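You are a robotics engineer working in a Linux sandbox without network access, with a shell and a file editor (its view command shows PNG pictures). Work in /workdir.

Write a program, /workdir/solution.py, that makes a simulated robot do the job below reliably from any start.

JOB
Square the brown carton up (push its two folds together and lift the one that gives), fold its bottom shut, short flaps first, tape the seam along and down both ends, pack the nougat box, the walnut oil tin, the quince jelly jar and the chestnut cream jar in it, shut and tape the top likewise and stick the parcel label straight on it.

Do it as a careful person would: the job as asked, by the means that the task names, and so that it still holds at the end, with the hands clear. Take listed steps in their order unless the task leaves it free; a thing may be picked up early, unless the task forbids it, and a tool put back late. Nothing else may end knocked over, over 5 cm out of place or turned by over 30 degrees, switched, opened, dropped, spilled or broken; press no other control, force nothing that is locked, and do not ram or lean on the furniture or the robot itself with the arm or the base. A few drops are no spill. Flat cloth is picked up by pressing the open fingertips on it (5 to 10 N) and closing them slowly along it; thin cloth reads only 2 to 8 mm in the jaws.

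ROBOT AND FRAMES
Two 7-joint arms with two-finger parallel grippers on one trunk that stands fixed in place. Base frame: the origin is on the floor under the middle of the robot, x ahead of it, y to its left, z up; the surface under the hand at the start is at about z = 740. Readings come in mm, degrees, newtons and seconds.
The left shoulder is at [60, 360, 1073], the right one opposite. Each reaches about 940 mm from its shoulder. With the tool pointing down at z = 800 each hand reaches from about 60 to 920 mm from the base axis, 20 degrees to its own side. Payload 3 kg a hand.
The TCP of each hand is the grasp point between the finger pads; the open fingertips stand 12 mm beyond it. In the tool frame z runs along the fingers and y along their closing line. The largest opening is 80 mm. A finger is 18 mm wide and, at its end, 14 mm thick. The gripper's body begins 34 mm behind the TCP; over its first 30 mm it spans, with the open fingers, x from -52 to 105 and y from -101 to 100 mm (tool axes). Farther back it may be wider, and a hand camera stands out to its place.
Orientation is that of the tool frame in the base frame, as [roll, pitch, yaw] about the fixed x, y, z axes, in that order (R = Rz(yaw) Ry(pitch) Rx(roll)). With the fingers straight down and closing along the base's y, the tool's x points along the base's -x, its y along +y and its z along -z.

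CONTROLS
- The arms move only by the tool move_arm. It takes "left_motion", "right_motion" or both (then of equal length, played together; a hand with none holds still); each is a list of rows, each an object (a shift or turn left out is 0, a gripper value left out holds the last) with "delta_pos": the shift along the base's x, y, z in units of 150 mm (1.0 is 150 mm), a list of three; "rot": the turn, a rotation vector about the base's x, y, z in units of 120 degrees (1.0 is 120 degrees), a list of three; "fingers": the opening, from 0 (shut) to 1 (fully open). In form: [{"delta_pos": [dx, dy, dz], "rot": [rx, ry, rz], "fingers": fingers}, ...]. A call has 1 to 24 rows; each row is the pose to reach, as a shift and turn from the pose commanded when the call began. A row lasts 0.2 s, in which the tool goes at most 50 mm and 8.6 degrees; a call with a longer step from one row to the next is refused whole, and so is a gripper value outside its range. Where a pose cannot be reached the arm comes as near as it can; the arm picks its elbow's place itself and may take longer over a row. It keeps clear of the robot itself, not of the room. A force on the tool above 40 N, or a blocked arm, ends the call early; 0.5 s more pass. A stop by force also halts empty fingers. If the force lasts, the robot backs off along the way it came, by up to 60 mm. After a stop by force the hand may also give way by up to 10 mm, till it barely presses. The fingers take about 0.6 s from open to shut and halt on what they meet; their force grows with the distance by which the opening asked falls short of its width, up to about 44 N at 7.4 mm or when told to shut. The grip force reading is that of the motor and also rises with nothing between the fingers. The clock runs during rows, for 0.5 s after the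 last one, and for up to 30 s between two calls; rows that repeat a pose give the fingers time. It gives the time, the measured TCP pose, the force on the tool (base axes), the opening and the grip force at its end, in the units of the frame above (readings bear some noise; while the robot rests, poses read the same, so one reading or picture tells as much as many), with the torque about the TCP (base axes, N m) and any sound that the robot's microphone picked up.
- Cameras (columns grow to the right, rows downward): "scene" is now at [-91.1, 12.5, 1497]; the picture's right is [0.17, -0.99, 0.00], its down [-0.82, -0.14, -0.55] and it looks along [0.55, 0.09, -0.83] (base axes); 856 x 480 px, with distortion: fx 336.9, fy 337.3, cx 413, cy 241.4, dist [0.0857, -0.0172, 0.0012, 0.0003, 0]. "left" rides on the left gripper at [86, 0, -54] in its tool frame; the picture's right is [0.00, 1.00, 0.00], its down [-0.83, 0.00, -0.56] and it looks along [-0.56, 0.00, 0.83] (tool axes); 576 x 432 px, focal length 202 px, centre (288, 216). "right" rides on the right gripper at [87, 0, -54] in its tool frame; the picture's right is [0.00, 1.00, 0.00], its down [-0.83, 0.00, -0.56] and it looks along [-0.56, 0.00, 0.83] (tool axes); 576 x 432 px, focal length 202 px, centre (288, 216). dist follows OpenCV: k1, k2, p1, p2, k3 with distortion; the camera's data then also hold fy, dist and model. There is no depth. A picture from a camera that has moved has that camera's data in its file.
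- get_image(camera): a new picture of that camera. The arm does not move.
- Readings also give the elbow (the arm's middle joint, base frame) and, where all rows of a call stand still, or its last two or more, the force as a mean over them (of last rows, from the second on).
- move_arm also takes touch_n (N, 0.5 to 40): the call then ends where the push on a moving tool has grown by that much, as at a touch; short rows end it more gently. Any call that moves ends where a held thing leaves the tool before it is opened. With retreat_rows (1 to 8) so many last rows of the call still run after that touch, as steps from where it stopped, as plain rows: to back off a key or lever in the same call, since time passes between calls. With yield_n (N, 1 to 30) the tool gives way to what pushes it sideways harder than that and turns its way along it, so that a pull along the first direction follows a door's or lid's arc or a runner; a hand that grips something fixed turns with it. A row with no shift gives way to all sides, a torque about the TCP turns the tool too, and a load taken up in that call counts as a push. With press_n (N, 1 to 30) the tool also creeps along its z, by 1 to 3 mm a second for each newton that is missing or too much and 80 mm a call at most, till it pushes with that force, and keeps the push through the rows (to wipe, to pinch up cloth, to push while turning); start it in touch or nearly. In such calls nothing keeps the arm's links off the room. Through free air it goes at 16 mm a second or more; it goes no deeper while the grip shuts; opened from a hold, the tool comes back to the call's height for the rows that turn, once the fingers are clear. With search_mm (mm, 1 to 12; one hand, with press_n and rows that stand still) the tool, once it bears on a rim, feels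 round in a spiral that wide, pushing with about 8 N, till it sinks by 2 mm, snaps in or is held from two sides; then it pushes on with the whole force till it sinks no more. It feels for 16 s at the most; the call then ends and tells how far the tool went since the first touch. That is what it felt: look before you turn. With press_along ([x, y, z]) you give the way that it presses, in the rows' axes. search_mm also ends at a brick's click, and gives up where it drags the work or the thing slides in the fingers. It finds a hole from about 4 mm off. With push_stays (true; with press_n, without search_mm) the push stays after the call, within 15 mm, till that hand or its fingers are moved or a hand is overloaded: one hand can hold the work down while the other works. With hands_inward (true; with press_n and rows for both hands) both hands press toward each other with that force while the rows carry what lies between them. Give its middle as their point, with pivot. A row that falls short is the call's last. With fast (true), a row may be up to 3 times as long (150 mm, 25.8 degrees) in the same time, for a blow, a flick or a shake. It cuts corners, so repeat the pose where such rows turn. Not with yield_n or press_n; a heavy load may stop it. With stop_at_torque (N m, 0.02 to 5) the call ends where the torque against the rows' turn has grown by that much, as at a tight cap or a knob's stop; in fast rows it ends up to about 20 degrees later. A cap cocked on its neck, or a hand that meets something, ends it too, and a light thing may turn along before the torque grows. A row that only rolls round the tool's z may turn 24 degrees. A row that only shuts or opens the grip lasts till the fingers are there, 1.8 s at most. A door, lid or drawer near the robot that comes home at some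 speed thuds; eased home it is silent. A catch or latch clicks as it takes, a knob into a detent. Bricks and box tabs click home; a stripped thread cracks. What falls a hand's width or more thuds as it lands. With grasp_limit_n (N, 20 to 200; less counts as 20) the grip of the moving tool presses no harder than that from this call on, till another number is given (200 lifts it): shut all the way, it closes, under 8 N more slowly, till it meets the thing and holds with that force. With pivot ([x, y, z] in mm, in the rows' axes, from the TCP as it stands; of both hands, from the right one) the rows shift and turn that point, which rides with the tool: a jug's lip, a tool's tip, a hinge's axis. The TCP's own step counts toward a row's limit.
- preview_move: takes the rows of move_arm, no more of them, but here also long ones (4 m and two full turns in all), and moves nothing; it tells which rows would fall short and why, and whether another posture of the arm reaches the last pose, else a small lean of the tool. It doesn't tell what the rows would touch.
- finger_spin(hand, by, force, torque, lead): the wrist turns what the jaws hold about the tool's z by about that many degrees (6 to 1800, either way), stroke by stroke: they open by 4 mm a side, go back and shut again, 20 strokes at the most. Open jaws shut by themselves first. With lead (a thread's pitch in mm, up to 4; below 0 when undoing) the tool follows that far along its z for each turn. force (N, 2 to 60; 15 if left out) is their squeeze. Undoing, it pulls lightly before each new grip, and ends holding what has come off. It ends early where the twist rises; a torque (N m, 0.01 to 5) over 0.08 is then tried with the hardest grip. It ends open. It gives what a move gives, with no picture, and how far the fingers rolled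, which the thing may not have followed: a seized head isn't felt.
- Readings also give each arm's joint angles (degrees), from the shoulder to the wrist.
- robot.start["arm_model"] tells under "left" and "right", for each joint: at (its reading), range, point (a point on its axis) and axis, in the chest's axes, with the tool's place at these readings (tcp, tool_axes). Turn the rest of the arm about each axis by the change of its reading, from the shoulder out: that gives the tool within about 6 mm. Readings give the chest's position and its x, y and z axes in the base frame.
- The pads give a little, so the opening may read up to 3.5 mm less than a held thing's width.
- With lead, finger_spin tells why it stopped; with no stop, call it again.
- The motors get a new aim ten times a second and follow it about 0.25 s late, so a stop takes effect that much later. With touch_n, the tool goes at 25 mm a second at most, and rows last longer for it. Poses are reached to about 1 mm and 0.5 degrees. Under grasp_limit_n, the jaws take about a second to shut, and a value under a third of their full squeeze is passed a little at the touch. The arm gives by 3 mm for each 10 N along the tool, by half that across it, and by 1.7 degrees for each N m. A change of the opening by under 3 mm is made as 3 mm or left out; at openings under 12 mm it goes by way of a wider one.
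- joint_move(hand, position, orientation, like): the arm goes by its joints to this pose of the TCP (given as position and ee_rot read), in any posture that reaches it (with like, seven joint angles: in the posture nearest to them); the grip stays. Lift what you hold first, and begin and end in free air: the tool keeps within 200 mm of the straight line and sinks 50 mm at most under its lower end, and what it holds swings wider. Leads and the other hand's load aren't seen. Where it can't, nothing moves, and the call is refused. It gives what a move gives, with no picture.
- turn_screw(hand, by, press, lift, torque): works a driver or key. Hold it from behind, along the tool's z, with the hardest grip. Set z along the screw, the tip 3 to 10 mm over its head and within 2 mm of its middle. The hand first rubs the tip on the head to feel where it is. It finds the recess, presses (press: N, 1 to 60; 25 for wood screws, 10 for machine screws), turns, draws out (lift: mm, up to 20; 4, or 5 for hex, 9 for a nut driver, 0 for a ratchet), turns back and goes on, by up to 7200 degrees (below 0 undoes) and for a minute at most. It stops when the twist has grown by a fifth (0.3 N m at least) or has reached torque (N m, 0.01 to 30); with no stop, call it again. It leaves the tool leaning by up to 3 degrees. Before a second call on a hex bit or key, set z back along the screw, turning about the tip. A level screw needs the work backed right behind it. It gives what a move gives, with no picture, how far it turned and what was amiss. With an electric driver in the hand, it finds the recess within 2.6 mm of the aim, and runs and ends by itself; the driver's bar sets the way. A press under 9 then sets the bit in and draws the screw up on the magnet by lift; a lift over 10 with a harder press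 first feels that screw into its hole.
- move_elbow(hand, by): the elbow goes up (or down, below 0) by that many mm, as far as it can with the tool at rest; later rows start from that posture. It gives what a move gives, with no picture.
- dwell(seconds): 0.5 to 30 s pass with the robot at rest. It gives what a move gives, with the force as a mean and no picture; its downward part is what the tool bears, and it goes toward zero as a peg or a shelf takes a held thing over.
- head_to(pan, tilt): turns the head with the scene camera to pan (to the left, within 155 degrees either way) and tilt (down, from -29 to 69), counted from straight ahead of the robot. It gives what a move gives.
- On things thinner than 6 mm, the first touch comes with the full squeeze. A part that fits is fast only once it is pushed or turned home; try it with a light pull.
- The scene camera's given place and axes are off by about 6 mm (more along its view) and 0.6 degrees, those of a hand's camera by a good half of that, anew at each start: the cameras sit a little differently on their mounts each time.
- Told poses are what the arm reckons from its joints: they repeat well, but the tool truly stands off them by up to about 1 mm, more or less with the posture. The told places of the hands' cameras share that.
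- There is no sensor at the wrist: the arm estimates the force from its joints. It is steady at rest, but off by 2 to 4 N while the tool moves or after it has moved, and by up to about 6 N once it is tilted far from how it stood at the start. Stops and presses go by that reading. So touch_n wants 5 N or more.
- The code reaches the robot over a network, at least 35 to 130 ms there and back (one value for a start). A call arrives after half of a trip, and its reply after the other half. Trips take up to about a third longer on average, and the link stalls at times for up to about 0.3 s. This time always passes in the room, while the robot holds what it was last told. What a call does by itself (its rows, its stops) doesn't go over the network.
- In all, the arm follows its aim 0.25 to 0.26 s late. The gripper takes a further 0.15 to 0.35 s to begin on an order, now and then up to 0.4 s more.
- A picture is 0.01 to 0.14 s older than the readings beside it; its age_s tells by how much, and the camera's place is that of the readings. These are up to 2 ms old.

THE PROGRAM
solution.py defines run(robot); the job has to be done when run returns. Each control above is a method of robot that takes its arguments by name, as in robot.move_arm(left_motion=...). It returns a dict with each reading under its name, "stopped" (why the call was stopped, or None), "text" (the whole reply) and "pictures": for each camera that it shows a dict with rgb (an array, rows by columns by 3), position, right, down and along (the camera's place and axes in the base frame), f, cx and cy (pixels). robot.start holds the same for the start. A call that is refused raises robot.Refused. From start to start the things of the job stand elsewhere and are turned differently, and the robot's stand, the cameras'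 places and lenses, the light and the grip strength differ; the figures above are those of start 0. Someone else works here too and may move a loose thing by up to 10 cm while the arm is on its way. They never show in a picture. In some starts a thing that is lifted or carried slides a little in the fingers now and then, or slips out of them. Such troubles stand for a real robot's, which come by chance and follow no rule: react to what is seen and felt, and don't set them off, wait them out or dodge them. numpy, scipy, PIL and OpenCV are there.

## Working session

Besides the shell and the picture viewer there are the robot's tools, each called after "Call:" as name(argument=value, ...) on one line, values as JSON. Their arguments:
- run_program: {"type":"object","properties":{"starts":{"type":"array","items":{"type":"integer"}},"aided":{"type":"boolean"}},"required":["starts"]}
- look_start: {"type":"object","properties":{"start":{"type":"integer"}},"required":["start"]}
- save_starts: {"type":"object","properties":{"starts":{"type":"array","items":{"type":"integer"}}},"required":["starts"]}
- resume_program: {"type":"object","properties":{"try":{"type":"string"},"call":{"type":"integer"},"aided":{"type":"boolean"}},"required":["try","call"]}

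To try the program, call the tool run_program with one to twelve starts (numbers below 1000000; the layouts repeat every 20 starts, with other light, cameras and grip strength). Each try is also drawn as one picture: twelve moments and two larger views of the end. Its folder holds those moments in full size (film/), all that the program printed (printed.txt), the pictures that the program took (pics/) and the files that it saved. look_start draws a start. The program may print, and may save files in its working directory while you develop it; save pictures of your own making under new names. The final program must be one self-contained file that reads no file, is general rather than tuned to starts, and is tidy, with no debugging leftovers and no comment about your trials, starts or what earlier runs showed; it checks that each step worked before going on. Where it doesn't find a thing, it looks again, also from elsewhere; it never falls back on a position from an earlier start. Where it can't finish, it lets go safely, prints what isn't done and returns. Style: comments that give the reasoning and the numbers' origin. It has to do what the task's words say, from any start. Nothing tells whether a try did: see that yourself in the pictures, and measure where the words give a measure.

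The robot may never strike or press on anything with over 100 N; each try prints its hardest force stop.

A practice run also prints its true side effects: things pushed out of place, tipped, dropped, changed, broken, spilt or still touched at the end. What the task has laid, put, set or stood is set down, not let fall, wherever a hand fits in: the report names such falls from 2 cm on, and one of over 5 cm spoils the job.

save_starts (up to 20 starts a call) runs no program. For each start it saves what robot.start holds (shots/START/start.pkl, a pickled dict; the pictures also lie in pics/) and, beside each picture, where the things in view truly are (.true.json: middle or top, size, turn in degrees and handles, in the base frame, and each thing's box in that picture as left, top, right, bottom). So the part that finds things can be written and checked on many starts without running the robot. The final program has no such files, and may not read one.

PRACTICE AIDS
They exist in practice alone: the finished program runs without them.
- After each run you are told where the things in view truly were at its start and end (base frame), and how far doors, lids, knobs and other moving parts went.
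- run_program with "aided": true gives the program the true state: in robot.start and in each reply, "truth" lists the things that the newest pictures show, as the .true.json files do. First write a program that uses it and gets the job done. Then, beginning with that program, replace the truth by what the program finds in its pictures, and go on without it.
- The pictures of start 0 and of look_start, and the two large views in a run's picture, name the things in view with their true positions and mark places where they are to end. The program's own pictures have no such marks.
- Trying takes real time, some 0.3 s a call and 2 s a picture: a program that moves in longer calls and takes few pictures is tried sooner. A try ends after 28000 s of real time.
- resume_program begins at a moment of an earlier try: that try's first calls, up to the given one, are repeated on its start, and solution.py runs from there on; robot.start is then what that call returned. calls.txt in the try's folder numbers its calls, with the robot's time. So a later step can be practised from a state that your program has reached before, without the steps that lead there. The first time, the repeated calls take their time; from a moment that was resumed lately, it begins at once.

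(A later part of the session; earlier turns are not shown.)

```bash
cd /workdir; wc -l src/*.py; cat dev/t_gundrop.py; sed -n 100,500p src/d_job.py
```

```text
   470 src/a_motion.py
   228 src/b_sight.py
   331 src/c_things.py
  1070 src/d_job.py
    13 src/e_run.py
  2112 total

# ---- practice: drops the gun on its way to the carton, again and again
_feel=Rig.feel
def feel(rig,hand,d,*a,**k):
    f0=rig.force(hand); r=_feel(rig,hand,d,*a,**k); note('  feel #%d'%rig.robot.n,f0.round(),rig.force(hand).round(),r,rig.aim[hand][0].round()); return r
Rig.feel=feel
def run(robot):
    try:
        job,_=boot(robot); job.survey(); job.square_up(); rig=job.rig
        rng=np.random.default_rng(int(abs(job.carton.foot[0]*1000))); c=job.carton.but(yaw=-60,shut_above=True)
        while rig.robot.n<620:
            job.gun_tries=iter(range(12)); rig.park(*HANDS); ok=False
            with job.gun_mishaps():
                way=job.take(GUN,lambda gun:job.best(job.taping_ways(c,(gun.foot,gun.yaw))))[2]
                rig.move(right=way[1],step=8); rows=subdivide(rig.aim,{'right':way[2:4]},20,6)['right']; k=int(len(rows)*rng.uniform(.35,.9))
                rig.move(right=rows[:k],step=21,swing=6.5); rig.call('move_arm',right_motion=[{'fingers':1}]); rig.call('dwell',seconds=1.5); ok=True
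            job.eyes.lost.add(GUN); job.back_off(); n=rig.robot.n; job.carton=job.eyes.carton(job.carton); g=KNOWN['red tape gun']
            note('DROP',ok and (k,len(rows),rows[k][0].round()),'->',g['centre'],g['yaw'],g['tilt'],'#%d'%n)
            job.move_gun([job.gun_stand]); g=KNOWN['red tape gun']; note('RECOVERED in',rig.robot.n-n,g['tilt'])
    except Trouble as e: note('GAVE UP',e)
    except Exception: note(traceback.format_exc()[-900:])
            eases.append((self.rig.ease(**ways), option))
            if eases[-1][0] >= enough:
                break
        ease, option = max(eases, key=lambda pair: pair[0], default=(0, None))
        note('  best', len(eases), round(ease))
        if ease <= least:
            raise Cramped('neither arm finds a way')
        return option

    def free_place(self, wish, cloud, footing, but=(), also=()):
        """The place near a wish at which a cloud of points is clear of all things and others are on the table.

        The arms' reach is wide but shallow, so it rather gives way sideways.
        """
        spots = Plan(level(wish), (300, 400), 10).points.reshape(-1, 3)
        spots = spots[self.eyes.table.distance(spots[:, None] + footing).max(1) < 0]
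        blocks = [thing for name, thing in self.things.items() if name not in but] + list(also)
        for spot in spots[np.argsort(np.linalg.norm((spots - level(wish)) * (3, 1, 0), axis=1))]:
            if all(block.distance(cloud + spot).min() > 8 for block in blocks):
                return spot
        return None

    def take(self, name, choose):
        """Grips a thing. choose gives (hand, opening, way) for it; the way begins with the grip."""
        rig, eyes, stance = self.rig, self.eyes, self.things[name].stance

        def seen_from(hand, pose):
            rig.move(**{hand: pose})
            return eyes.spot(name, [eyes.view(hand)], self.things[name].foot) and self.things[name].stance == stance

        for _ in range(4):
            before = self.things[name]
            hand, opening, way = choose(before)
            over = shifted(way[0], Z * 70 + (before.foot - level(way[0][0])) * (stance > 0))
            rig.prepare(fingers=opening, but=name, **{hand: [over] + way})
            if not any(seen_from(hand, shifted(over, Z * up)) for up in ((130, 60) if stance else (0, 130))):
                break
            thing = self.things[name]                       # someone may have moved it meanwhile
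            twist = wrap(thing.yaw - before.yaw, 360 if name == GUN or stance else 180)
            twist *= len(STANCES[name][stance].yaws) > 1    # an upright jar is the same all round
            if max(distance(thing.foot, before.foot), abs(twist)) < (15 if stance else 7):
                self.pick = thing.foot + turn(Z, twist) @ (way[0][0] - before.foot), turn(Z, twist) @ way[0][1]
                rig.move(step=15, wary=True, **{hand: [shifted(self.pick, Z * 50), self.pick]})
                if not 15 < rig.grip(hand, *SQUEEZE.get((name, stance), (0, 200))) < opening - 3 or rig.squeeze(hand) < 5:
                    break
                note('  took', name, rig.width(hand), rig.squeeze(hand), rig.force(hand).round())
                return hand, opening, [self.pick] + way[1:]
        eyes.lost.add(name)
        raise Trouble(f'the {name} is not where it seemed to be')

    def look_again(self, name, hand, pose):
        """Makes sure from close by that a thing has not been moved or misjudged."""
        before = self.things[name]
        self.rig.move(**{hand: pose})
        self.eyes.spot(name, [self.eyes.view(hand)], before.foot)
        if distance(self.things[name].foot, before.foot) > 12 or self.things[name].stance != before.stance:
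            raise Trouble(f'the {name} is not as it seemed')

    def grips(self, name, thing, packing, camera=-X):
        """Grips on a good, as (opening, pose): first those with the most room and the camera on the given side."""
        size, found = 2 * KINDS[name].body.half, []
        for angle in {NOUGAT: (0, 180), TIN: (0, 180, 90, 270)}.get(name, range(0, 360, 30)) if not thing.stance else ():
            along = heading(thing.yaw + angle)
            pose = (thing.foot + along * packing.offset + Z * (size[2] - packing.depth + 12),
                    leaning(along, -along, packing.lean))
            for slack in (22, 12):
                opening = size[int(angle % 180 == 0)] + slack
                room = self.rig.room([shifted(pose, Z * 200), pose], hand_points(opening), name, [self.carton.block()])
                if room > 2:
                    edgewise = name == TIN and angle % 180 > 0
                    found.append((min(room, 8) + slack / 2 + 2 * along @ camera - 6 * edgewise, opening, pose))
                    break
        return [grip[1:] for grip in sorted(found, key=lambda grip: -grip[0])]

    def carry(self, name, choose):
        """Takes a good along a way whose last poses lead straight down to its place, and lets go there."""
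        rig = self.rig
        hand, _, way = self.take(name, choose)
        width, thing = rig.width(hand), self.things[name]

        def check_hold():
            if abs(rig.width(hand) - width) > 4 or rig.squeeze(hand) < 5:
                self.things[name] = KINDS[name].body.put(rig.aim[hand][0], thing.yaw)
                self.eyes.lost.add(name)
                raise Trouble(f'the {name} has slipped from the fingers')

        try:
            rig.move(step=10, **{hand: at_height(way[0], min(way[0][0][2] + 40, way[1][0][2]))})
            rig.move(step=30, **{hand: way[1:-2]})
            rig.move(step=10, **{hand: way[-2]})
            rig.move(step=4, **{hand: way[-1]})
        except Trouble:                                     # if it is still in the hand, it goes back to where it stood
            check_hold()
            rig.move(step=25, **{hand: [at_height(rig.aim[hand], way[1][0][2]), way[2], way[1]]})
            rig.move(step=8, **{hand: way[0]})
            raise
        note('  carried', name, rig.force(hand).round(), KNOWN.get(name, {}).get('foot_top_z'))
        check_hold()
        centre, axes = compose(compose(way[-1], inverse(way[0])), (thing.centre, thing.axes))
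        self.things[name] = KINDS[name].body.put(centre, bearing(axes[:, 0]))
        self.eyes.lost.discard(name)
        rig.grip(hand, width + 14)
        rig.move(step=15, **{hand: [way[-2], shifted(way[-2], Z * 60)]})

    # ------------------------------------------------------------------------------------------------ making room

    def survey(self):
        """Finds everything and takes the gun out of the way."""
        self.carton = self.eyes.survey()
        self.gun_home = self.things[GUN]
        self.choose_station()
        self.gun_stand = self.move_gun(list(islice(self.gun_stands(), 4)))

    def choose_station(self):
        """The place where the carton is worked on has room for it lying flat and for the hands at their widest."""
        flat, lying = Carton(-Y * HALF_SHORT, -90, lying=True, skew=2), Carton((0, 0), -90, lying=True, shut_below=True)
        poses = self.rolling_way(lying, lying.but(lying=False), 'left', 45)[::2]
        poses += self.rolling_way(Carton((0, 0), -90, lying=False), lying, 'left', 45)[::2]
        poses += [self.left_stop(flat, a, -15) for a in (2, 60, 75, 92)]
        shape = np.vstack([hand_points(80, 30), drum(0, 0, 55, (-130, -200))])            # with the wrist
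        hands = np.vstack([shape @ R.T + p - Z * TABLE for p, R in poses])
        cloud = np.vstack([flat.block().points(25) - Z * TABLE, hands + Y * 8, CIRCLE])
        self.station = self.free_place(vec(500, -180), cloud, FOOTING, but=[GUN])
        if self.station is None or self.station[1] < -290:  # so far right, the left arm would be at full stretch
            self.station = self.free_place(vec(500, -180), cloud, FOOTING, but=[GUN, *GOODS])
        if self.station is None:
            raise Trouble('there is no room on the table')
        note('station', self.station, 'table', self.eyes.table.foot)
        for name in GOODS * 2:
            if name in self.things and self.things[name].distance(cloud + self.station).min() < 5:
                with suppress(Trouble):
                    self.set_aside(name, self.things[name].foot, cloud + self.station)
                self.back_off()
                self.eyes.find(name, self.eyes.overview(self.things[name].foot, 200))

    def set_aside(self, name, wish, keep_free):
        """Moves a good or, if it is hemmed in, a neighbour of it."""
        foot = self.things[name].foot
        around = np.vstack([keep_free, Block(foot, (170, 170, 20)).points(25)])
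        gaps = {good: distance(self.things[good].foot, foot) for good in GOODS if good in self.things}
        for good in sorted((good for good in gaps if gaps[good] < 200), key=gaps.get):
            with suppress(Cramped):
                return self.move_good(good, *((wish, keep_free) if good == name else (self.things[good].foot, around)))
        raise Cramped(f'the {name} is hemmed in')

    def move_good(self, name, wish, keep_free):
        """Moves a good as near to a wish as it can stand clear of some points, with room round it for the hand."""
        rig, body, carton = self.rig, KINDS[name].body, self.carton.block()
        upright = PACKING[name]._replace(lean=0, offset=0, depth=23 if name == TIN else 12)
        others = [thing for other, thing in self.things.items() if other != name] + [carton]

        def moves(thing):
            spots = Plan(level(wish), (300, 400), 20).points.reshape(-1, 3)
            for spot in spots[np.argsort(np.linalg.norm(spots - level(wish), axis=1))]:
                moved = body.put(spot, thing.yaw)
                if (self.eyes.table.distance(spot) < -60 and distance(spot, thing.foot) > 20 and spot[0] < 680
                        and min(other.distance(moved.points(15)).min() for other in others) > 35
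                        and moved.distance(keep_free).min() > 20
                        and all(self.grips(name, body.put(spot + 6 * heading(a), thing.yaw), PACKING[name])
                                for a in (0, 120, 240))):
                    yield spot - thing.foot

        def lifts(thing):
            top = thing.axes[:, 2]
            if thing.stance:    # a toppled jar is stood up on the way; at these leans the hand clears the table
                grips = [(74, (thing.centre + top * 10, leaning(top * side, top, lean)))
                         for side, lean in ((-1, 50), (1, 30))]
                turns = [turn(Z, a) @ turn(np.cross(top, Z), 93) for a in (0, 70, -70, 140, -140)]
            else:
                grips = self.grips(name, thing, upright)[:4] or self.grips(name, thing, upright._replace(lean=-35))
                turns = [np.eye(3)]
            for by, R, (opening, grip), hand in product(islice(moves(thing), 3), turns, grips, HANDS):
                end = compose((thing.foot + by + Z * body.half[2], R), shifted(grip, -thing.centre))
                low = not thing.stance and rig.room([grip, end], load_points(thing, grip), name, [carton]) > 5
                way = [shifted(between(grip, end, share), Z * (15 if low else 100)) for share in (0, 0.5, 1)]
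                if rig.room([grip] + way + [end], hand_points(opening), name, [carton]) > 3:
                    yield hand, opening, [grip] + way + [shifted(end, Z * 14), end]

        rig.park(*HANDS)
        try:
            note('  aside', name)
            self.carry(name, lambda thing: self.best(lifts(thing)))
        except Cramped:
            if name != NOUGAT:                              # a taller thing would topple
                raise
            thing = self.things[name]
            self.slide_away(name, thing.foot + Z * 2 * body.half[2], moves(thing), 6)

    def slide_away(self, name, top, moves, newtons):
        """Where there is no room for the fingers beside a thing, their tips press on its top and slide it away."""
        rig, thing, carton = self.rig, self.things[name], [self.carton.block()]
        holds = [leaning(heading(angle)) for angle in (180, 135, 225, 90, 270)]
        holds += [leaning(out, out, 40) for out in (self.carton.u, -self.carton.u, -self.carton.v)]  # off a wall

        def room(by):
            return rig.room([STILL, shifted(STILL, by)], thing.points(15), name, carton)

        def options():
            for by in moves:
                if room(by) > min(4, room(0 * by) - 1):
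                    for R, hand in product(holds, HANDS):
                        way = [place(top + step, R, tip(R)) for step in (Z * 150, Z * 8, Z * 8 + by)]
                        if rig.room(way, hand_points(0), name, carton) > 3:
                            yield hand, by, way

        hand, by, way = self.best(islice(options(), 30))
        note('  slide', by)
        rig.prepare(fingers=0, but=name, **{hand: way})
        self.look_again(name, hand, way[0])
        rig.move(step=15, wary=True, **{hand: way[1]})
        if rig.feel(hand, -Z, newtons, 21):
            rig.slide(hand, by, step=8)
            self.things[name] = STANCES[name][thing.stance].body.put(thing.foot + by, thing.yaw, thing.stance)
        rig.slide(hand, Z * 60, step=15)
        rig.rise(hand)

    def gun_stands(self):
        """Places (foot, yaw) for the gun beside the station, with its head towards the robot, as it is taken up."""
        wish = self.station - X * 40 - Y * 450
        for width, yaw in product((720, 660), (195, 170, 180, 220, 145)):     # the hands' room beside the flat carton
            cloud = KINDS[GUN].body.points(25) @ turn(Z, yaw).T
            bench = Block(self.station - Y * 30, (330, width, 300))
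            foot = self.free_place(wish, cloud, cloud * 0.9, but=[GUN], also=[bench])
            if foot is not None and self.rig.ease(right=[on_gun((foot, yaw), WORK_GRIP)]) > 8:
                yield foot, yaw

    def gun_at(self, stand, slack):
        gun = self.things[GUN]
        return not gun.stance and distance(gun.foot, stand[0]) < slack and abs(wrap(gun.yaw - stand[1])) < slack / 2.5

    def move_gun(self, stands):
        """Brings the gun to the first of these stands that it can be taken to, and gives that stand."""
        rig, eyes = self.rig, self.eyes
        if not stands:
            raise Trouble('there is no place for the tape gun')
        for _ in self.gun_tries:
            rig.park('left')
            gun = eyes.find(GUN, [eyes.view('right'), eyes.view('scene')])
            for stand in stands:
                if self.gun_at(stand, 25):
                    eyes.lost.discard(GUN)
                    return stand
            with self.gun_mishaps():
                try:
                    (self.carry_gun, self.turn_gun_over, self.topple_gun)[min(gun.stance, 2)](stands)
                except Cramped:
                    if self.pick:
                        raise
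                    self.drag_gun(stands)
        raise Trouble('could not move the tape gun')

    @contextmanager
    def gun_mishaps(self):
        """After a mishap, a gun that is still in the hand goes back where it was taken from."""
        rig, self.pick = self.rig, None
        try:
            yield
        except Trouble as trouble:
            print(f'While working with the tape gun: {trouble}')
            note('TROUBLE gun', trouble)
            if self.pick:
                self.eyes.lost.add(GUN)
                with suppress(Trouble):
                    if 15 < rig.width('right') < 30 and rig.squeeze('right') > 5:
                        if distance(rig.aim['right'][0], self.pick[0]) > 30:
                            rig.prepare(loaded=True, but=GUN, right=[self.pick])
                        self.set_gun_down(self.pick)
            self.back_off()

    def room_at_gun(self, way, opening=60):
        """True if the hand can come down on the start of a way near the gun and follow it."""
        way = [shifted(way[0], Z * 250)] + way
        return bool(self.rig.room(way, hand_points(opening), GUN, [self.carton.block()]) > 2)

    def carry_gun(self, stands):
        """Level and as low as things allow."""
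        rig = self.rig

        def options(gun, lift):
            for grip, stand in product(GUN_GRIPS, stands):
                start, end = on_gun((gun.foot, gun.yaw), grip), on_gun(stand, grip)
                for way in swings(shifted(start, Z * lift), shifted(end, Z * lift)) * self.room_at_gun([start]):
                    if rig.room(way, load_points(KINDS[GUN].body, grip), GUN, [self.carton.block()]) > 8:
                        yield 'right', 60, [start] + way + [end, at_height(end, 1000)]

        def lowest(gun):
            with suppress(Cramped):
                return self.best(options(gun, 30), least=2)
            return self.best(options(gun, 130))

        way = self.take(GUN, lowest)[2]
        rig.move(right=way[1], step=12)
        rig.move(right=way[2:4], step=25, swing=6)
        self.set_gun_down(way[4])

    def set_gun_down(self, pose):
        rig = self.rig
        rig.move(right=shifted(pose, Z * 30), step=20)
        with suppress(Trouble):                             # if it has sagged in the fingers, it touches down early
            rig.move(right=shifted(pose, Z), step=5, wary=True)
        rig.grip('right', 60)
        rig.slide('right', Z * 70, step=20)
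        rig.rise('right')

    def turn_gun_over(self, stands):
        """Lifted by its tail, the upturned gun swings in the fingers till it hangs; it is laid down the other way.

        Friction holds it 20 degrees short of plumb, so the hand tips from one side to the other on the way.
        """
        rig = self.rig

        def arc(stand, side, camera):                       # the fingers are 291 mm from the roller's front
            return [on_gun(stand, (vec(153 - 291 * cosd(a) + 27 * sind(a), 17 * side, 291 * sind(a) + 30 * cosd(a)),
                                   leaning(X * camera, -X, a / 3))) for a in range(0, 81, 10)]

        def places():
            yield from stands
            for yaw in (90, 0, 135, 45):                    # any free place will do for now
                cloud = KINDS[GUN].body.points(25) @ turn(Z, yaw).T
                foot = self.free_place(vec(520, stands[0][0][1]), cloud * 1.2, cloud, [GUN], [self.carton.block()])
                if foot is not None:
                    yield foot, yaw

        def options(gun):
            for lift, stand, camera in product((30, 130), places(), (-1, 1)):
                up, down = arc((gun.foot, gun.yaw), 1, camera), arc(stand, -1, -camera)[::-1]
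                for way in swings(shifted(up[-1], Z * lift), shifted(down[0], Z * lift)) * self.room_at_gun(up):
                    if rig.room([(p, np.eye(3)) for p, _ in way], drum(0, 0, 90, (-290, -200, -100, 0)), GUN,
                                [self.carton.block()]) > 0:
                        yield 'right', 60, up + way + down

        way = self.take(GUN, lambda gun: self.best(options(gun)))[2]
        self.pick = None                                    # there is no way back
        rig.move(right=way[1:12], step=12, swing=5)
        gun_note(rig, 'hanging')
        rig.move(right=way[12:-1], step=10)
        gun_note(rig, 'laid')
        self.set_gun_down(way[-1])
        gun_note(rig, 'down')

    def topple_gun(self, stands):
        """The gun that stands on edge is taken by the top of its roll and tipped over; if there is room, hub upward.

        It falls by itself from 26 degrees on. The hand leans towards the tail, away from the raised roller.
        """
        rig, gun, carton = self.rig, self.things[GUN], [self.carton.block()]
        tail, hub, roll = -heading(gun.yaw), gun.axes[:, 2], roll_of(gun)

        def options():
            for push, back, camera in product((-hub, hub), (0, 70, 130), (tail, -tail)):
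                R, by = leaning(camera, tail, 28), -push * back
                grip, edge = roll - 38 * R[:, 2], level(roll) + push * 27
                way = [(grip, R)] + [compose((edge + by + Z * 3, turn(np.cross(Z, push), a)), (grip - edge, R))
                                     for a in range(0, 43, 7)]
                way.append(shifted(way[-1], -70 * way[-1][1][:, 2]))
                fallen = KINDS[GUN].body.put(gun.foot + by + push * 80, gun.yaw)
                if (self.eyes.table.distance(np.array([fallen.centre, gun.centre + by])).max() < -80
                        and self.room_at_gun(way, 80) and rig.room([STILL], fallen.points(30), GUN, carton) > -10
                        and (not back or rig.room([shifted(STILL, by)], gun.points(30), GUN, carton) > 0)):
                    yield 'right', way

        way = self.best(options(), 5)[1]
        rig.prepare(fingers=80, but=GUN, right=way)
        rig.move(right=shifted(way[0], Z * 90))
        rig.move(right=way[0], step=15, wary=True)
        if not 45 < rig.grip('right', 0) < 65:
            raise Trouble('the tape gun is not where it seemed to be')
        rig.move(right=way[1:-1], step=10, swing=4)
        gun_note(rig, 'tipped')
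        rig.grip('right', 80)
        rig.move(right=way[-1], step=6)
        rig.rise('right')

    def drag_gun(self, stands):
        """Slides the gun out into the open, and rather towards a stand."""
        gun = self.things[GUN]

        def merit(by):
            room = self.rig.room([shifted(STILL, by)], gun.points(30), GUN, [self.carton.block()])
            inside = 50 - self.eyes.table.distance(gun.points() + by).max()
            return min(room, inside, 90) - distance(gun.foot + by, stands[0][0]) / 10

        moves = sorted((heading(a) * far for a in range(0, 360, 30) for far in (70, 140)), key=merit, reverse=True)
        self.slide_away(GUN, roll_of(gun) + Z * (54 if gun.stance > 1 else 25), moves[:12], 10)

    def drag(self, carton):
        """Two spread fingertips press the lying carton flat and take it to the station; it turns late, when clear."""
        rig, goal = self.rig, carton.but(foot=self.station - Y * HALF_SHORT, yaw=-90, skew=2)
        self.expected = [goal, goal.but(skew=20, foot=goal.foot + Y * 5)]
        flat = level(carton.wall('front')[0]) + carton.u * HALF_SHORT
        press = [place(flat + carton.u * 150 * (cosd(a) - 1) + Z * (13 + 150 * sind(a)), leaning(-carton.v))
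                 for a in np.linspace(max(carton.skew, 2), 2, 6)]
        way = [place(flat + s * (goal.foot - flat) + Z * 18, leaning(-heading(carton.yaw + 90 + s * s * (
            goal.yaw - carton.yaw)))) for s in np.linspace(0, 1, 7)]
        rig.prepare(fingers=80, right=press + way)
        rig.move(right=shifted(press[0], Z * 30))
        rig.move(right=press, step=8)
        down = rig.feel('right', -Z, 9, 18) or 18
        rig.move(right=[shifted(pose, -Z * down) for pose in way[1:]], step=10, swing=3)
        rig.slide('right', Z * 30 + Y * 3, step=5)
        rig.slide('right', Z * 40 + Y * 15, step=10)
```

```bash
cd /workdir; sed -n 85,331p src/c_things.py
```

```text
    QUINCE: Kind(Block((0, 0, 31), (48, 48, 62)), [0], {'red lid': [drum(0, 0, 22.7, (49, 62))]}),
    CHESTNUT: Kind(Block((0, 0, 31), (48, 48, 62)), [0], {'yellow': [drum(0, 0, 22, (50, 62))]}),
}


def tumbled(name, R, height, shape):
    """A thing turned by R about its middle, which is then at that height; shape gives its looks before the turn."""
    body = KINDS[name].body
    shape = {colour: [(part - body.centre) @ R.T + Z * height for part in parts] for colour, parts in shape.items()}
    return Kind(Block(Z * height, 2 * body.half, R), range(-180, 180, 6), shape)


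# A thing that has slipped from the hand may come to rest in another stance than the usual one, which is the first.
# The gun may lie upturned, or stand on edge: on its tail and its roll, or on its tail and its roller.
STANCES = {name: [kind] for name, kind in KINDS.items()}
# Upturned, its side plate hides all of the roll but a crescent of tape, and a part of the hub.
STANCES[GUN].append(tumbled(GUN, turn(X, 180), 29, {
    'red': [box((-151, -40), (-28, -7), (12, 41)), HUB[HUB[:, 1] > 22] - Z * 48],
    'tape': [np.array([vec(37, 10, z) + r * heading(a + b) for b in (0, 15, 30) for r, z in ((36, 6), (53, 6), (53, 54))])
             for a in range(15, 165, 30)]}))
STANCES[GUN] += [tumbled(GUN, R, height, {'red': [box((-151, -30), (-28, -7), (12, 41))],
                                          'tape': [drum(37, 10, 53, (6, 54))]})
                 for R, height in ((turn(Y, -21) @ turn(X, -90), 50), (turn(Y, -6.5) @ turn(X, 90), 45))]
for jar in (QUINCE, CHESTNUT):                              # a jar may lie on its side
    (colour, lid), = KINDS[jar].shape.items()
    STANCES[jar].append(tumbled(jar, turn(Y, 93), 26, {colour: lid, 'warm': lid + [drum(0, 0, 23, (3, 39))]}))
CLEARLY = 0.42                   # things in plain view fit better than this, and look-alikes worse
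CAMERAS = ('scene',) + HANDS


def outline(shape, numbers):
    """A shape's first colour, which has the sharpest edges, for a thing at [x, y, yaw]."""
    colour = next(iter(shape))
    return {colour: put(shape[colour], numbers, numbers[2])}


def slipped(grip, numbers):
    """A grip on the gun (the hand's pose in the gun's axes) after a slide along it and up, and a swing."""
    return grip[0] + vec(numbers[0], 0, numbers[1]), turn(Y, numbers[2]) @ grip[1]


def camera_of(picture):
    return vec(*picture['position']), np.column_stack([picture[axis] for axis in ('right', 'down', 'along')])


class Eyes:
    """Finds things and keeps the rig's list of them up to date."""

    def __init__(self, rig):
        self.rig, self.things, self.table, self.views = rig, rig.things, None, []
        self.lost = set()                                   # things that may lie anywhere and any way up
        self.errors, self.table_tones, self.mounts = {name: np.zeros(6) for name in CAMERAS}, {}, {}
        for hand in HANDS:                                  # so that a hand sees in the same frame as it moves
            (p, R), (position, axes) = rig.pose(hand), camera_of(rig.reply['pictures'][hand])
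            self.mounts[hand] = R.T @ (position - p), R.T @ axes

    def view(self, name):
        rig = self.rig
        rig.call('dwell', seconds=0.5)                      # a picture is up to 0.14 s old: the arm must have settled
        picture = rig.robot.get_image(camera=name)['pictures'][name]
        told = camera_of(picture)
        if name in HANDS:
            p, R = rig.aim[name] = rig.pose(name)
            told = p + R @ self.mounts[name][0], R @ self.mounts[name][1]
        view = View(name, picture, told, self.errors[name])
        for hand in HANDS:
            if hand == name:                                # the fingers begin at row 268, the body at row 365
                gap = max(0, int(0.85 * rig.width(hand)) - 8)
                view.clear[365:] = view.clear[268:, :288 - gap] = view.clear[268:, 288 + gap:] = 0
                continue
            centres, radii = rig.arms[hand].balls(rig.joints(hand))
            view.hide([centre + box(*[(-r, r)] * 3) * 0.9 for centre, r in zip(centres[0], radii)])
            view.hide([rig.arms[hand].points[0] + box((-90, 90), (-80, 80), (-330, 0))])
        if name not in self.table_tones:
            self.table_tones[name] = view.table_tone()
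        view.tones -= np.float32(self.table_tones[name])
        return view

    def glance(self, hand, point, camera):
        """A view with the fingers down over a point and the camera on the given side; none if there is no way."""
        pose = self.rig.arms[hand].within((point, leaning(camera)), 770)
        if self.rig.room([at_height(pose, CLEAR), pose], hand_points(80)) < 15 or not self.rig.ease(**{hand: [pose]}):
            return []
        self.rig.prepare(fingers=80, **{hand: [pose]})
        self.rig.move(**{hand: pose})
        return [self.view(hand)]

    def overview(self, point, spread=300):
        """Views from the head and from a hand on either side of a point."""
        rig = self.rig
        for hand in HANDS:
            with suppress(Trouble):
                rig.rise(hand)
        leftward = point[1] > np.mean([rig.aim[hand][0][1] for hand in HANDS])
        for hand in HANDS if leftward else HANDS[::-1]:     # the leading hand makes room for the other
            spot = vec(max(point[0] - 70, 400), point[1] + (spread if hand == 'left' else -spread), CLEAR)
            with suppress(Trouble):
                rig.prepare(**{hand: [rig.arms[hand].within((spot, leaning(-X)))]})
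        self.views = [self.view(name) for name in CAMERAS]
        return self.views

    def spot(self, name, views, near=None, reach=130, sure=0.3, also=()):
        """Looks for a thing in these views, near a place or all over the table; True if it is there."""
        others = [thing for other, thing in self.things.items() if other != name] + list(also)

        def allowed(points):
            feet = points * (1, 1, 0) + Z * (TABLE + 5)
            return (self.table.distance(feet) < 0) & np.all([thing.distance(feet) > 10 for thing in others], 0)

        def fit(stance):
            kind, around = STANCES[name][stance], near
            if near is None:                                # this is rough, as the outline changes across the table
                around = search(views, kind.shape, self.table.foot, self.table.half[:2], kind.yaws, allowed)[0]
            foot, yaw, score = search(views, kind.shape, around, reach, kind.yaws, allowed)
            numbers, found = adjust(views, lambda n: outline(kind.shape, n), [*foot[:2], yaw], [10, 10, 6])
            note('  check' if also else '  spot', name, numbers, round(score, 2), round(found, 2), *versus(self, name, numbers), *[stance] * (name in self.lost))
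            return score * (found > sure - 0.1), kind.body.put(numbers, numbers[2], stance)

        score, thing = max(map(fit, range(len(STANCES[name]) if name in self.lost else 1)), key=lambda pair: pair[0])
        if score > sure:
            self.things[name] = thing
        return score > sure

    def find(self, name, views):
        """Finds a thing in these views, else in others from all along the table."""
        last = self.things.get(name, self.table).foot
        if name in self.things and name not in self.lost and self.spot(name, views, last):
            return self.things[name]
        places = sorted((vec(self.table.foot[0] - 150, y, TABLE) for y in (150, -150, -450)),
                        key=lambda place: distance(place, last))
        looks = []
        for views in chain([views], (self.overview(place, 200) for place in places)):
            if self.spot(name, views, sure=CLEARLY):
                return self.things[name]
            looks.append(views)
        if any(self.spot(name, views, sure=sure) for sure in (0.36, 0.3) for views in looks):
            return self.things[name]                        # it is partly hidden; a closer look precedes any grip
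        raise Trouble(f'the {name} is nowhere to be seen')

    def fit_carton(self, views, guesses, reach, yaws):
        """The carton that explains the views best, starting from these guesses, and how much of it was found."""
        fits = [(search(views, guess.shape(), guess.foot, reach, guess.yaw + yaws), guess) for guess in guesses]
        (foot, yaw, score), carton = max(fits, key=lambda fit: fit[0][2])
        carton, expected = carton.but(foot=foot, yaw=yaw), carton.flaps

        def carton_at(n):
            return carton.but(foot=n, yaw=n[2], skew=n[3], flaps=n[4:])

        def merit(k, angle):
            """A flap shows by the outline and by its three free edges; one that is hidden stays as expected."""
            parts = carton.but(flaps=np.where(np.arange(4) == k, angle, carton.flaps)).parts()
            _, along, _, half, _ = carton.wall(SIDES[k])
            rim = [carton.on_flap(SIDES[k], angle, length, CARD / 2) + along * (half - CARD) * end
                   for length, end in ((15, -1), (FLAP, -1), (FLAP, 1), (15, 1))]
            return sum(view.agreement('card', parts) + 700 * sum(map(view.contrast, rim, rim[1:]))
                       for view in views) - 3 * abs(angle - expected[k])

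        for flap_doubt in (2, 6):
            numbers, found = adjust(views, lambda n: {'card': carton_at(n).parts()},
                                    [*carton.foot[:2], carton.yaw, carton.skew, *carton.flaps],
                                    [10, 10, 4, 4] + [flap_doubt] * 4)
            carton = carton_at(numbers)
            for k in (0, 1, 2, 3, 0, 2) * (flap_doubt == 2 and not carton.lying and not carton.shut_above):
                carton.flaps[k] = max(range(-60, 93, 2), key=lambda angle: merit(k, angle))
        note('  carton', numbers, round(score, 2), round(found, 2), *versus(self, 'carton', carton))
        return carton, min(score, found)

    def carton(self, *guesses):
        """The carton as it stands now; the guesses say how it may stand."""
        for spread, reach, swing in ((300, 130, 20), (220, 300, 44), (380, 300, 44)):
            views = self.overview(guesses[0].foot, spread)
            carton, quality = self.fit_carton(views, guesses, reach, np.arange(-swing, swing + 1, 4))
            if quality > 0.5:
                for name in KINDS:                          # someone may have moved them
                    if name in self.things:
                        self.spot(name, views, self.things[name].foot, sure=CLEARLY, also=[carton.block()])
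                return carton
        raise Trouble('the carton does not look as it should')

    def gun_in_hand(self, grip):
        """How far the gun has slid (along it, up) and swung in the right hand's grip, from its hub's outline."""
        view, hand = self.view('right'), self.rig.aim['right']

        def hub(numbers):
            p, R = compose(hand, inverse(slipped(grip, numbers)))
            return {'red': [HUB @ R.T + p]}

        numbers, found = adjust([view], hub, [0, 0, 0], [4, 1, 6], reaches=(40, 24, 12, 6, 4))
        note('  hub', numbers, round(found, 2))
        if found < 0.18:
            raise Trouble('the tape gun does not sit in the hand as it should')
        return numbers

    @staticmethod
    def taped(views, start, end, across):
        """True if tape shows along a line on the carton: it is much less blue than the card beside it."""
        points = np.linspace(start, end, 15)[:, None] + np.outer((-50, -9, 9, 50), across)
        seen = np.zeros(len(points), bool)
        for view in views:
            pixels = view.project(points)
            blue = view.sample(view.tones[..., 1], pixels)
            less = blue[:, [0, 3]].mean(1) - blue[:, 1:3].mean(1)
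            seen |= (less > 0.18) & (view.sample(view.clear, pixels).min(1) > 0.99)
            note('    tape', view.name, np.round(np.percentile(less, [0, 20, 50, 100]) * 100), view.sample(view.clear, pixels).min(1).mean().round(1))
        return seen.mean() > 0.75

    def survey(self):
        """Finds everything and learns from that how the cameras sit on their mounts; gives the flat carton."""
        self.rig.park(*HANDS)
        self.rig.call('head_to', pan=-12, tilt=52)          # at the middle of the arms' common reach
        views = [self.view(name) for name in CAMERAS]
        middle = search(views, {'table': [box((-360, 360), (-700, 700), (-1, 0))]}, vec(700, -200), 300, [0])[0]
        self.table = Block((0, 0, 0), (720, 1400, 2000)).put(middle, 0)
        self.things['oddments'] = Block((250, -535, 60), (110, 170, 120)).put(middle, 0)  # in the far right corner
        guess = Carton(middle - X * 180, -90, lying=True, skew=2)
        flat, quality = self.fit_carton(views, [guess], 300, np.arange(-44, 45, 4))
        flat = flat if quality > 0.5 else self.carton(guess)
        for name in KINDS:
            self.find(name, views)
        # Views with the wrist turned three ways, far and near, tell a shift of a camera from a turn.
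        marks = [FEEDER, NOUGAT, GUN]
        feeder, nougat, gun = (self.things[name].foot for name in marks)
        for hand, far, near in (('right', flat.foot, [gun]), ('left', (flat.foot + feeder) / 2, [feeder, nougat])):
            self.rig.park(HANDS[hand == 'left'])
            for camera in (-X, Y, -Y):
                views += self.glance(hand, level(far, 1000), camera)
            for point in near:
                views += self.glance(hand, level(point, 900), -X)
        shapes = [flat.but(skew=2, flaps=[0] * 4).shape()] + [KINDS[name].shape for name in marks]

        def scene(n):
            parts = {}
            for shape, numbers in zip(shapes, n[18:].reshape(-1, 3)):
                for colour, more in outline(shape, numbers).items():
                    parts[colour] = parts.get(colour, []) + more
            return parts

        places = [(*thing.foot[:2], thing.yaw) for thing in [flat] + [self.things[name] for name in marks]]
        doubts = np.repeat([7, 0.6, 3.5, 0.35, 3.5, 0.35], 3)             # the mounts' stated errors
        numbers, found = adjust(views, scene, np.r_[np.zeros(18), np.ravel(places)], np.r_[doubts, [15, 15, 4] * 4],
                                lambda n, view: n[6 * CAMERAS.index(view.name):][:6], (14, 10, 6, 4, 3, 3))
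        note('calibrated', numbers[:18], round(found, 2))
        for name, error in zip(CAMERAS, numbers[:18].reshape(3, 6)):
            self.errors[name][:] = error
        for name in KINDS:                                  # anew, as an arm may have hidden a good at first
            self.spot(name, views, None if name in GOODS else self.things[name].foot, 60)
        return Carton(numbers[18:], numbers[20], lying=True, skew=2)
```

```bash
cd /workdir; for s in 88 99 86 89; do echo == $s; awk '/^DROP/{n=NR} {a[NR]=$0} END{for(i=n;i<n+22&&i<=NR;i++)print a[i]}' runs/109_start$s/log.txt | cut -c1-170; done
```

```text
== 88
DROP (15, 18, array([ 639., -558., 1020.])) -> [715.0, -526.0, 789.0] -170.0 90 #242
  plan left (34, False, array([-31., -31.,   0., 140.,   0.,  71., -31.]))
  spot tape gun [362.1 451.4 168.7] 0.33 0.24 ERR [-352.9  977.4] -21.3 0
  spot tape gun [383.5 412.3 127.7] 0.33 0.19 ERR [-331.5  938.3] -62.3 1
  spot tape gun [314.9 414.3  48.2] 0.35 0.2 ERR [-400.1  940.3] 38.2 2
  spot tape gun [315.4 406.3  47.8] 0.38 0.26 ERR [-399.6  932.3] 37.8 3
  plan right (34, True, array([-40., -13.,   3., 124.,   1.,  69., -37.]))
  plan left (21, False, array([60., 26., -3., 74.,  1., 80., 57.]))
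  spot tape gun [419.  413.1  84.4] 0.35 0.29 ERR [-296.   939.1] 74.4 0
  spot tape gun [415.5 422.8 113.2] 0.38 0.23 ERR [-299.5  948.8] -76.8 1
  spot tape gun [396.5 414.9 116.5] 0.38 0.22 ERR [-318.5  940.9] -73.5 2
  spot tape gun [388.7 409.2 127.4] 0.35 0.14 ERR [-326.3  935.2] -62.6 3
  plan left (34, True, array([ 48., -11.,  -9., 122.,  -2.,  69.,  40.]))
  plan right (34, False, array([  2., -30.,  -0., 140.,  -0.,  70.,   2.]))
  spot tape gun [383.8 273.6   6.8] 0.3 0.11 ERR [-331.2  799.6] -3.2 0
  spot tape gun [ 323.   239.  -144.5] 0.23 0.17 ERR [-392.  765.] 25.5 1
  spot tape gun [374.5 403.7 126.5] 0.24 0.13 ERR [-340.5  929.7] -63.5 2
  spot tape gun [379.4 404.3 128.5] 0.25 0.1 ERR [-335.6  930.3] -61.5 3
  plan left (34, False, array([  2., -30.,  -0., 140.,  -0.,  70.,   2.]))
  plan right (34, False, array([ 42., -11.,  -4., 122.,  -1.,  69.,  39.]))
  spot tape gun [386.5 272.2   6.4] 0.3 0.14 ERR [-328.5  798.2] -3.6 0
  spot tape gun [415.8 417.4 104.9] 0.22 0.14 ERR [-299.2  943.4] -85.1 1
== 99
DROP (12, 16, array([ 742., -533., 1002.])) -> [873.0, -543.0, 789.0] 173.0 90 #280
  plan left (34, False, array([-31., -31.,   0., 140.,   0.,  71., -31.]))
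  spot tape gun [518.  257.    0.5] 0.39 0.28 ERR [-355.  800.] 7.5 0
  spot tape gun [ 492.2  235.1 -139.1] 0.34 0.25 ERR [-380.8  778.1] 47.9 1
  spot tape gun [ 480.8  233.7 -162.3] 0.39 0.61 ERR [-392.2  776.7] 24.7 2
  spot tape gun [548.8 399.2 115.8] 0.26 0.23 ERR [-324.2  942.2] -57.2 3
  plan right (29, True, array([-40.,  14.,  15.,  92.,  -4.,  75., -25.]))
  plan left (21, False, array([45., 26.,  3., 74., -1., 80., 48.]))
  spot tape gun [514.5 267.3  -0.5] 0.38 0.25 ERR [-358.5  810.3] 6.5 0
  spot tape gun [ 492.3  173.2 -120.3] 0.27 0.14 ERR [-380.7  716.2] 66.7 1
  spot tape gun [ 485.6  219.4 -147.8] 0.3 0.22 ERR [-387.4  762.4] 39.2 2
  spot tape gun [585.7 394.2  77.4] 0.27 0.21 ERR [-287.3  937.2] 84.4 3
  plan left (28, True, array([30., 16., -2., 89.,  0., 75., 28.]))
  plan right (34, False, array([ -5.,   1.,   6., 109.,  -0.,  70.,   1.]))
  spot tape gun [536.4 247.7  -0.4] 0.33 0.3 ERR [-336.6  790.7] 6.6 0
  spot tape gun [1100.5 -567.6   -0.4] 0.25 0.28 ERR [227.5 -24.6] 6.6 1
  spot tape gun [ 864.7 -540.1  172.2] 0.38 0.56 ERR [-8.3  2.9] -0.8 2
  spot tape gun [ 876.8 -561.3 -178.8] 0.32 0.25 ERR [  3.8 -18.3] 8.2 3
  plan left (34, True, array([ 14.,   1., -14., 109.,   0.,  70.,   1.]))
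  plan right (28, False, array([26., 16.,  3., 89., -1., 75., 29.]))
  spot tape gun [ 994.8 -544.4  130.5] 0.32 0.33 ERR [121.8  -1.4] -42.5 0
  spot tape gun [ 943.7 -593.7  -96.6] 0.2 0.14 ERR [ 70.7 -50.7] -89.6 1
== 86
DROP (15, 18, array([ 640., -569., 1020.])) -> [717.0, -453.0, 769.0] 164.0 0 #301
  plan left (34, False, array([-31., -31.,   0., 140.,   0.,  71., -31.]))
  spot tape gun [328.1  10.    2.5] 0.31 0.23 ERR [-388.9  463. ] 18.5 0
  spot tape gun [ 440.4  466.1 -183.3] 0.29 0.08 ERR [-276.6  919.1] 12.7 1
  spot tape gun [474.8 487.2  -9.7] 0.32 0.48 ERR [-242.2  940.2] 6.3 2
  spot tape gun [488.  496.3  -9.7] 0.31 0.41 ERR [-229.   949.3] 6.3 3
  plan right (34, True, array([-39., -14.,   1., 126.,   0.,  69., -38.]))
  plan left (21, False, array([61., 26., -5., 74.,  2., 80., 57.]))
  spot tape gun [339.6  35.5 -21.9] 0.32 0.15 ERR [-377.4  488.5] -5.9 0
  spot tape gun [ 430.1  437.  -179.6] 0.26 0.16 ERR [-286.9  890. ] 16.4 1
  spot tape gun [293.3 425.4  46.8] 0.29 0.5 ERR [-423.7  878.4] 62.8 2
  spot tape gun [309.1 435.6  47.1] 0.3 0.52 ERR [-407.9  888.6] 63.1 3
  plan left (34, True, array([ 53., -12., -13., 123.,  -3.,  69.,  42.]))
  plan right (34, False, array([  3., -32.,  -1., 141.,  -1.,  71.,   2.]))
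  spot tape gun [324.3  34.5 -28.5] 0.31 0.15 ERR [-392.7  487.5] -12.5 0
  spot tape gun [381.  158.8  94.8] 0.21 0.08 ERR [-336.   611.8] -69.2 1
  spot tape gun [ 324.4    7.9 -163.4] 0.25 0.14 ERR [-392.6  460.9] 32.6 2
  spot tape gun [309.2 436.1  47.2] 0.26 0.27 ERR [-407.8  889.1] 63.2 3
  plan left (34, False, array([  3., -32.,  -1., 141.,  -1.,  71.,   2.]))
  plan right (34, False, array([ 42., -12.,  -3., 123.,  -1.,  69.,  40.]))
  spot tape gun [335.1  25.8   8.4] 0.3 0.17 ERR [-381.9  478.8] 24.4 0
  spot tape gun [ 386.6  487.8 -145.8] 0.19 0.09 ERR [-330.4  940.8] 50.2 1
== 89
DROP (15, 18, array([ 647., -558., 1020.])) -> [648.0, -422.0, 769.0] 174.0 0 #190
  plan left (34, False, array([-31., -31.,   0., 140.,   0.,  71., -31.]))
  spot tape gun [ 649.1 -421.   174.7] 0.39 0.58 ERR [1.1 1. ] 0.7 0
  spot tape gun [ 404.6  483.4 -147.6] 0.32 0.15 ERR [-243.4  905.4] 38.4 1
  spot tape gun [490.3 477.2 -15.5] 0.36 0.78 ERR [-157.7  899.2] -9.5 2
  spot tape gun [499.4 500.6  -5.3] 0.39 0.71 ERR [-148.6  922.6] 0.7 3
  plan right (34, True, array([-29.,  -6.,  -4., 116.,  -0.,  69., -33.]))
  plan left (21, False, array([56., 26., -3., 74.,  1., 80., 54.]))
  spot tape gun [429.1  94.7  17.9] 0.34 0.15 ERR [-218.9  516.7] 23.9 0
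  spot tape gun [ 404.2  475.2 -141.9] 0.38 0.1 ERR [-243.8  897.2] 44.1 1
  spot tape gun [ 352.9  467.4 -161.4] 0.36 0.52 ERR [-295.1  889.4] 24.6 2
  spot tape gun [ 348.2  493.5 -167.5] 0.31 0.31 ERR [-299.8  915.5] 18.5 3
  plan left (34, True, array([ 44.,  -4.,  -8., 114.,  -1.,  70.,  36.]))
  plan right (34, True, array([-15., -22.,  15., 132.,   6.,  69.,  -4.]))
  spot tape gun [424.7 107.9   7.2] 0.29 0.13 ERR [-223.3  529.9] 13.2 0
  spot tape gun [1050. -560.  120.] 0.2 0.0 ERR [ 402. -138.] -54.0 1
  spot tape gun [ 352.6  471.6 -164.3] 0.23 0.22 ERR [-295.4  893.6] 21.7 2
  spot tape gun [474.7 500.2  -5.6] 0.23 0.3 ERR [-173.3  922.2] 0.4 3
  plan left (34, False, array([  7., -21.,  -5., 132.,  -2.,  69.,   3.]))
  plan right (34, False, array([ 35.,  -4.,   0., 114.,   0.,  70.,  35.]))
  spot tape gun [424.2 113.1  -2.9] 0.31 0.2 ERR [-223.8  535.1] 3.1 0
  spot tape gun [ 973.6 -202.3   94.1] 0.18 0.04 ERR [325.6 219.7] -79.9 1
```

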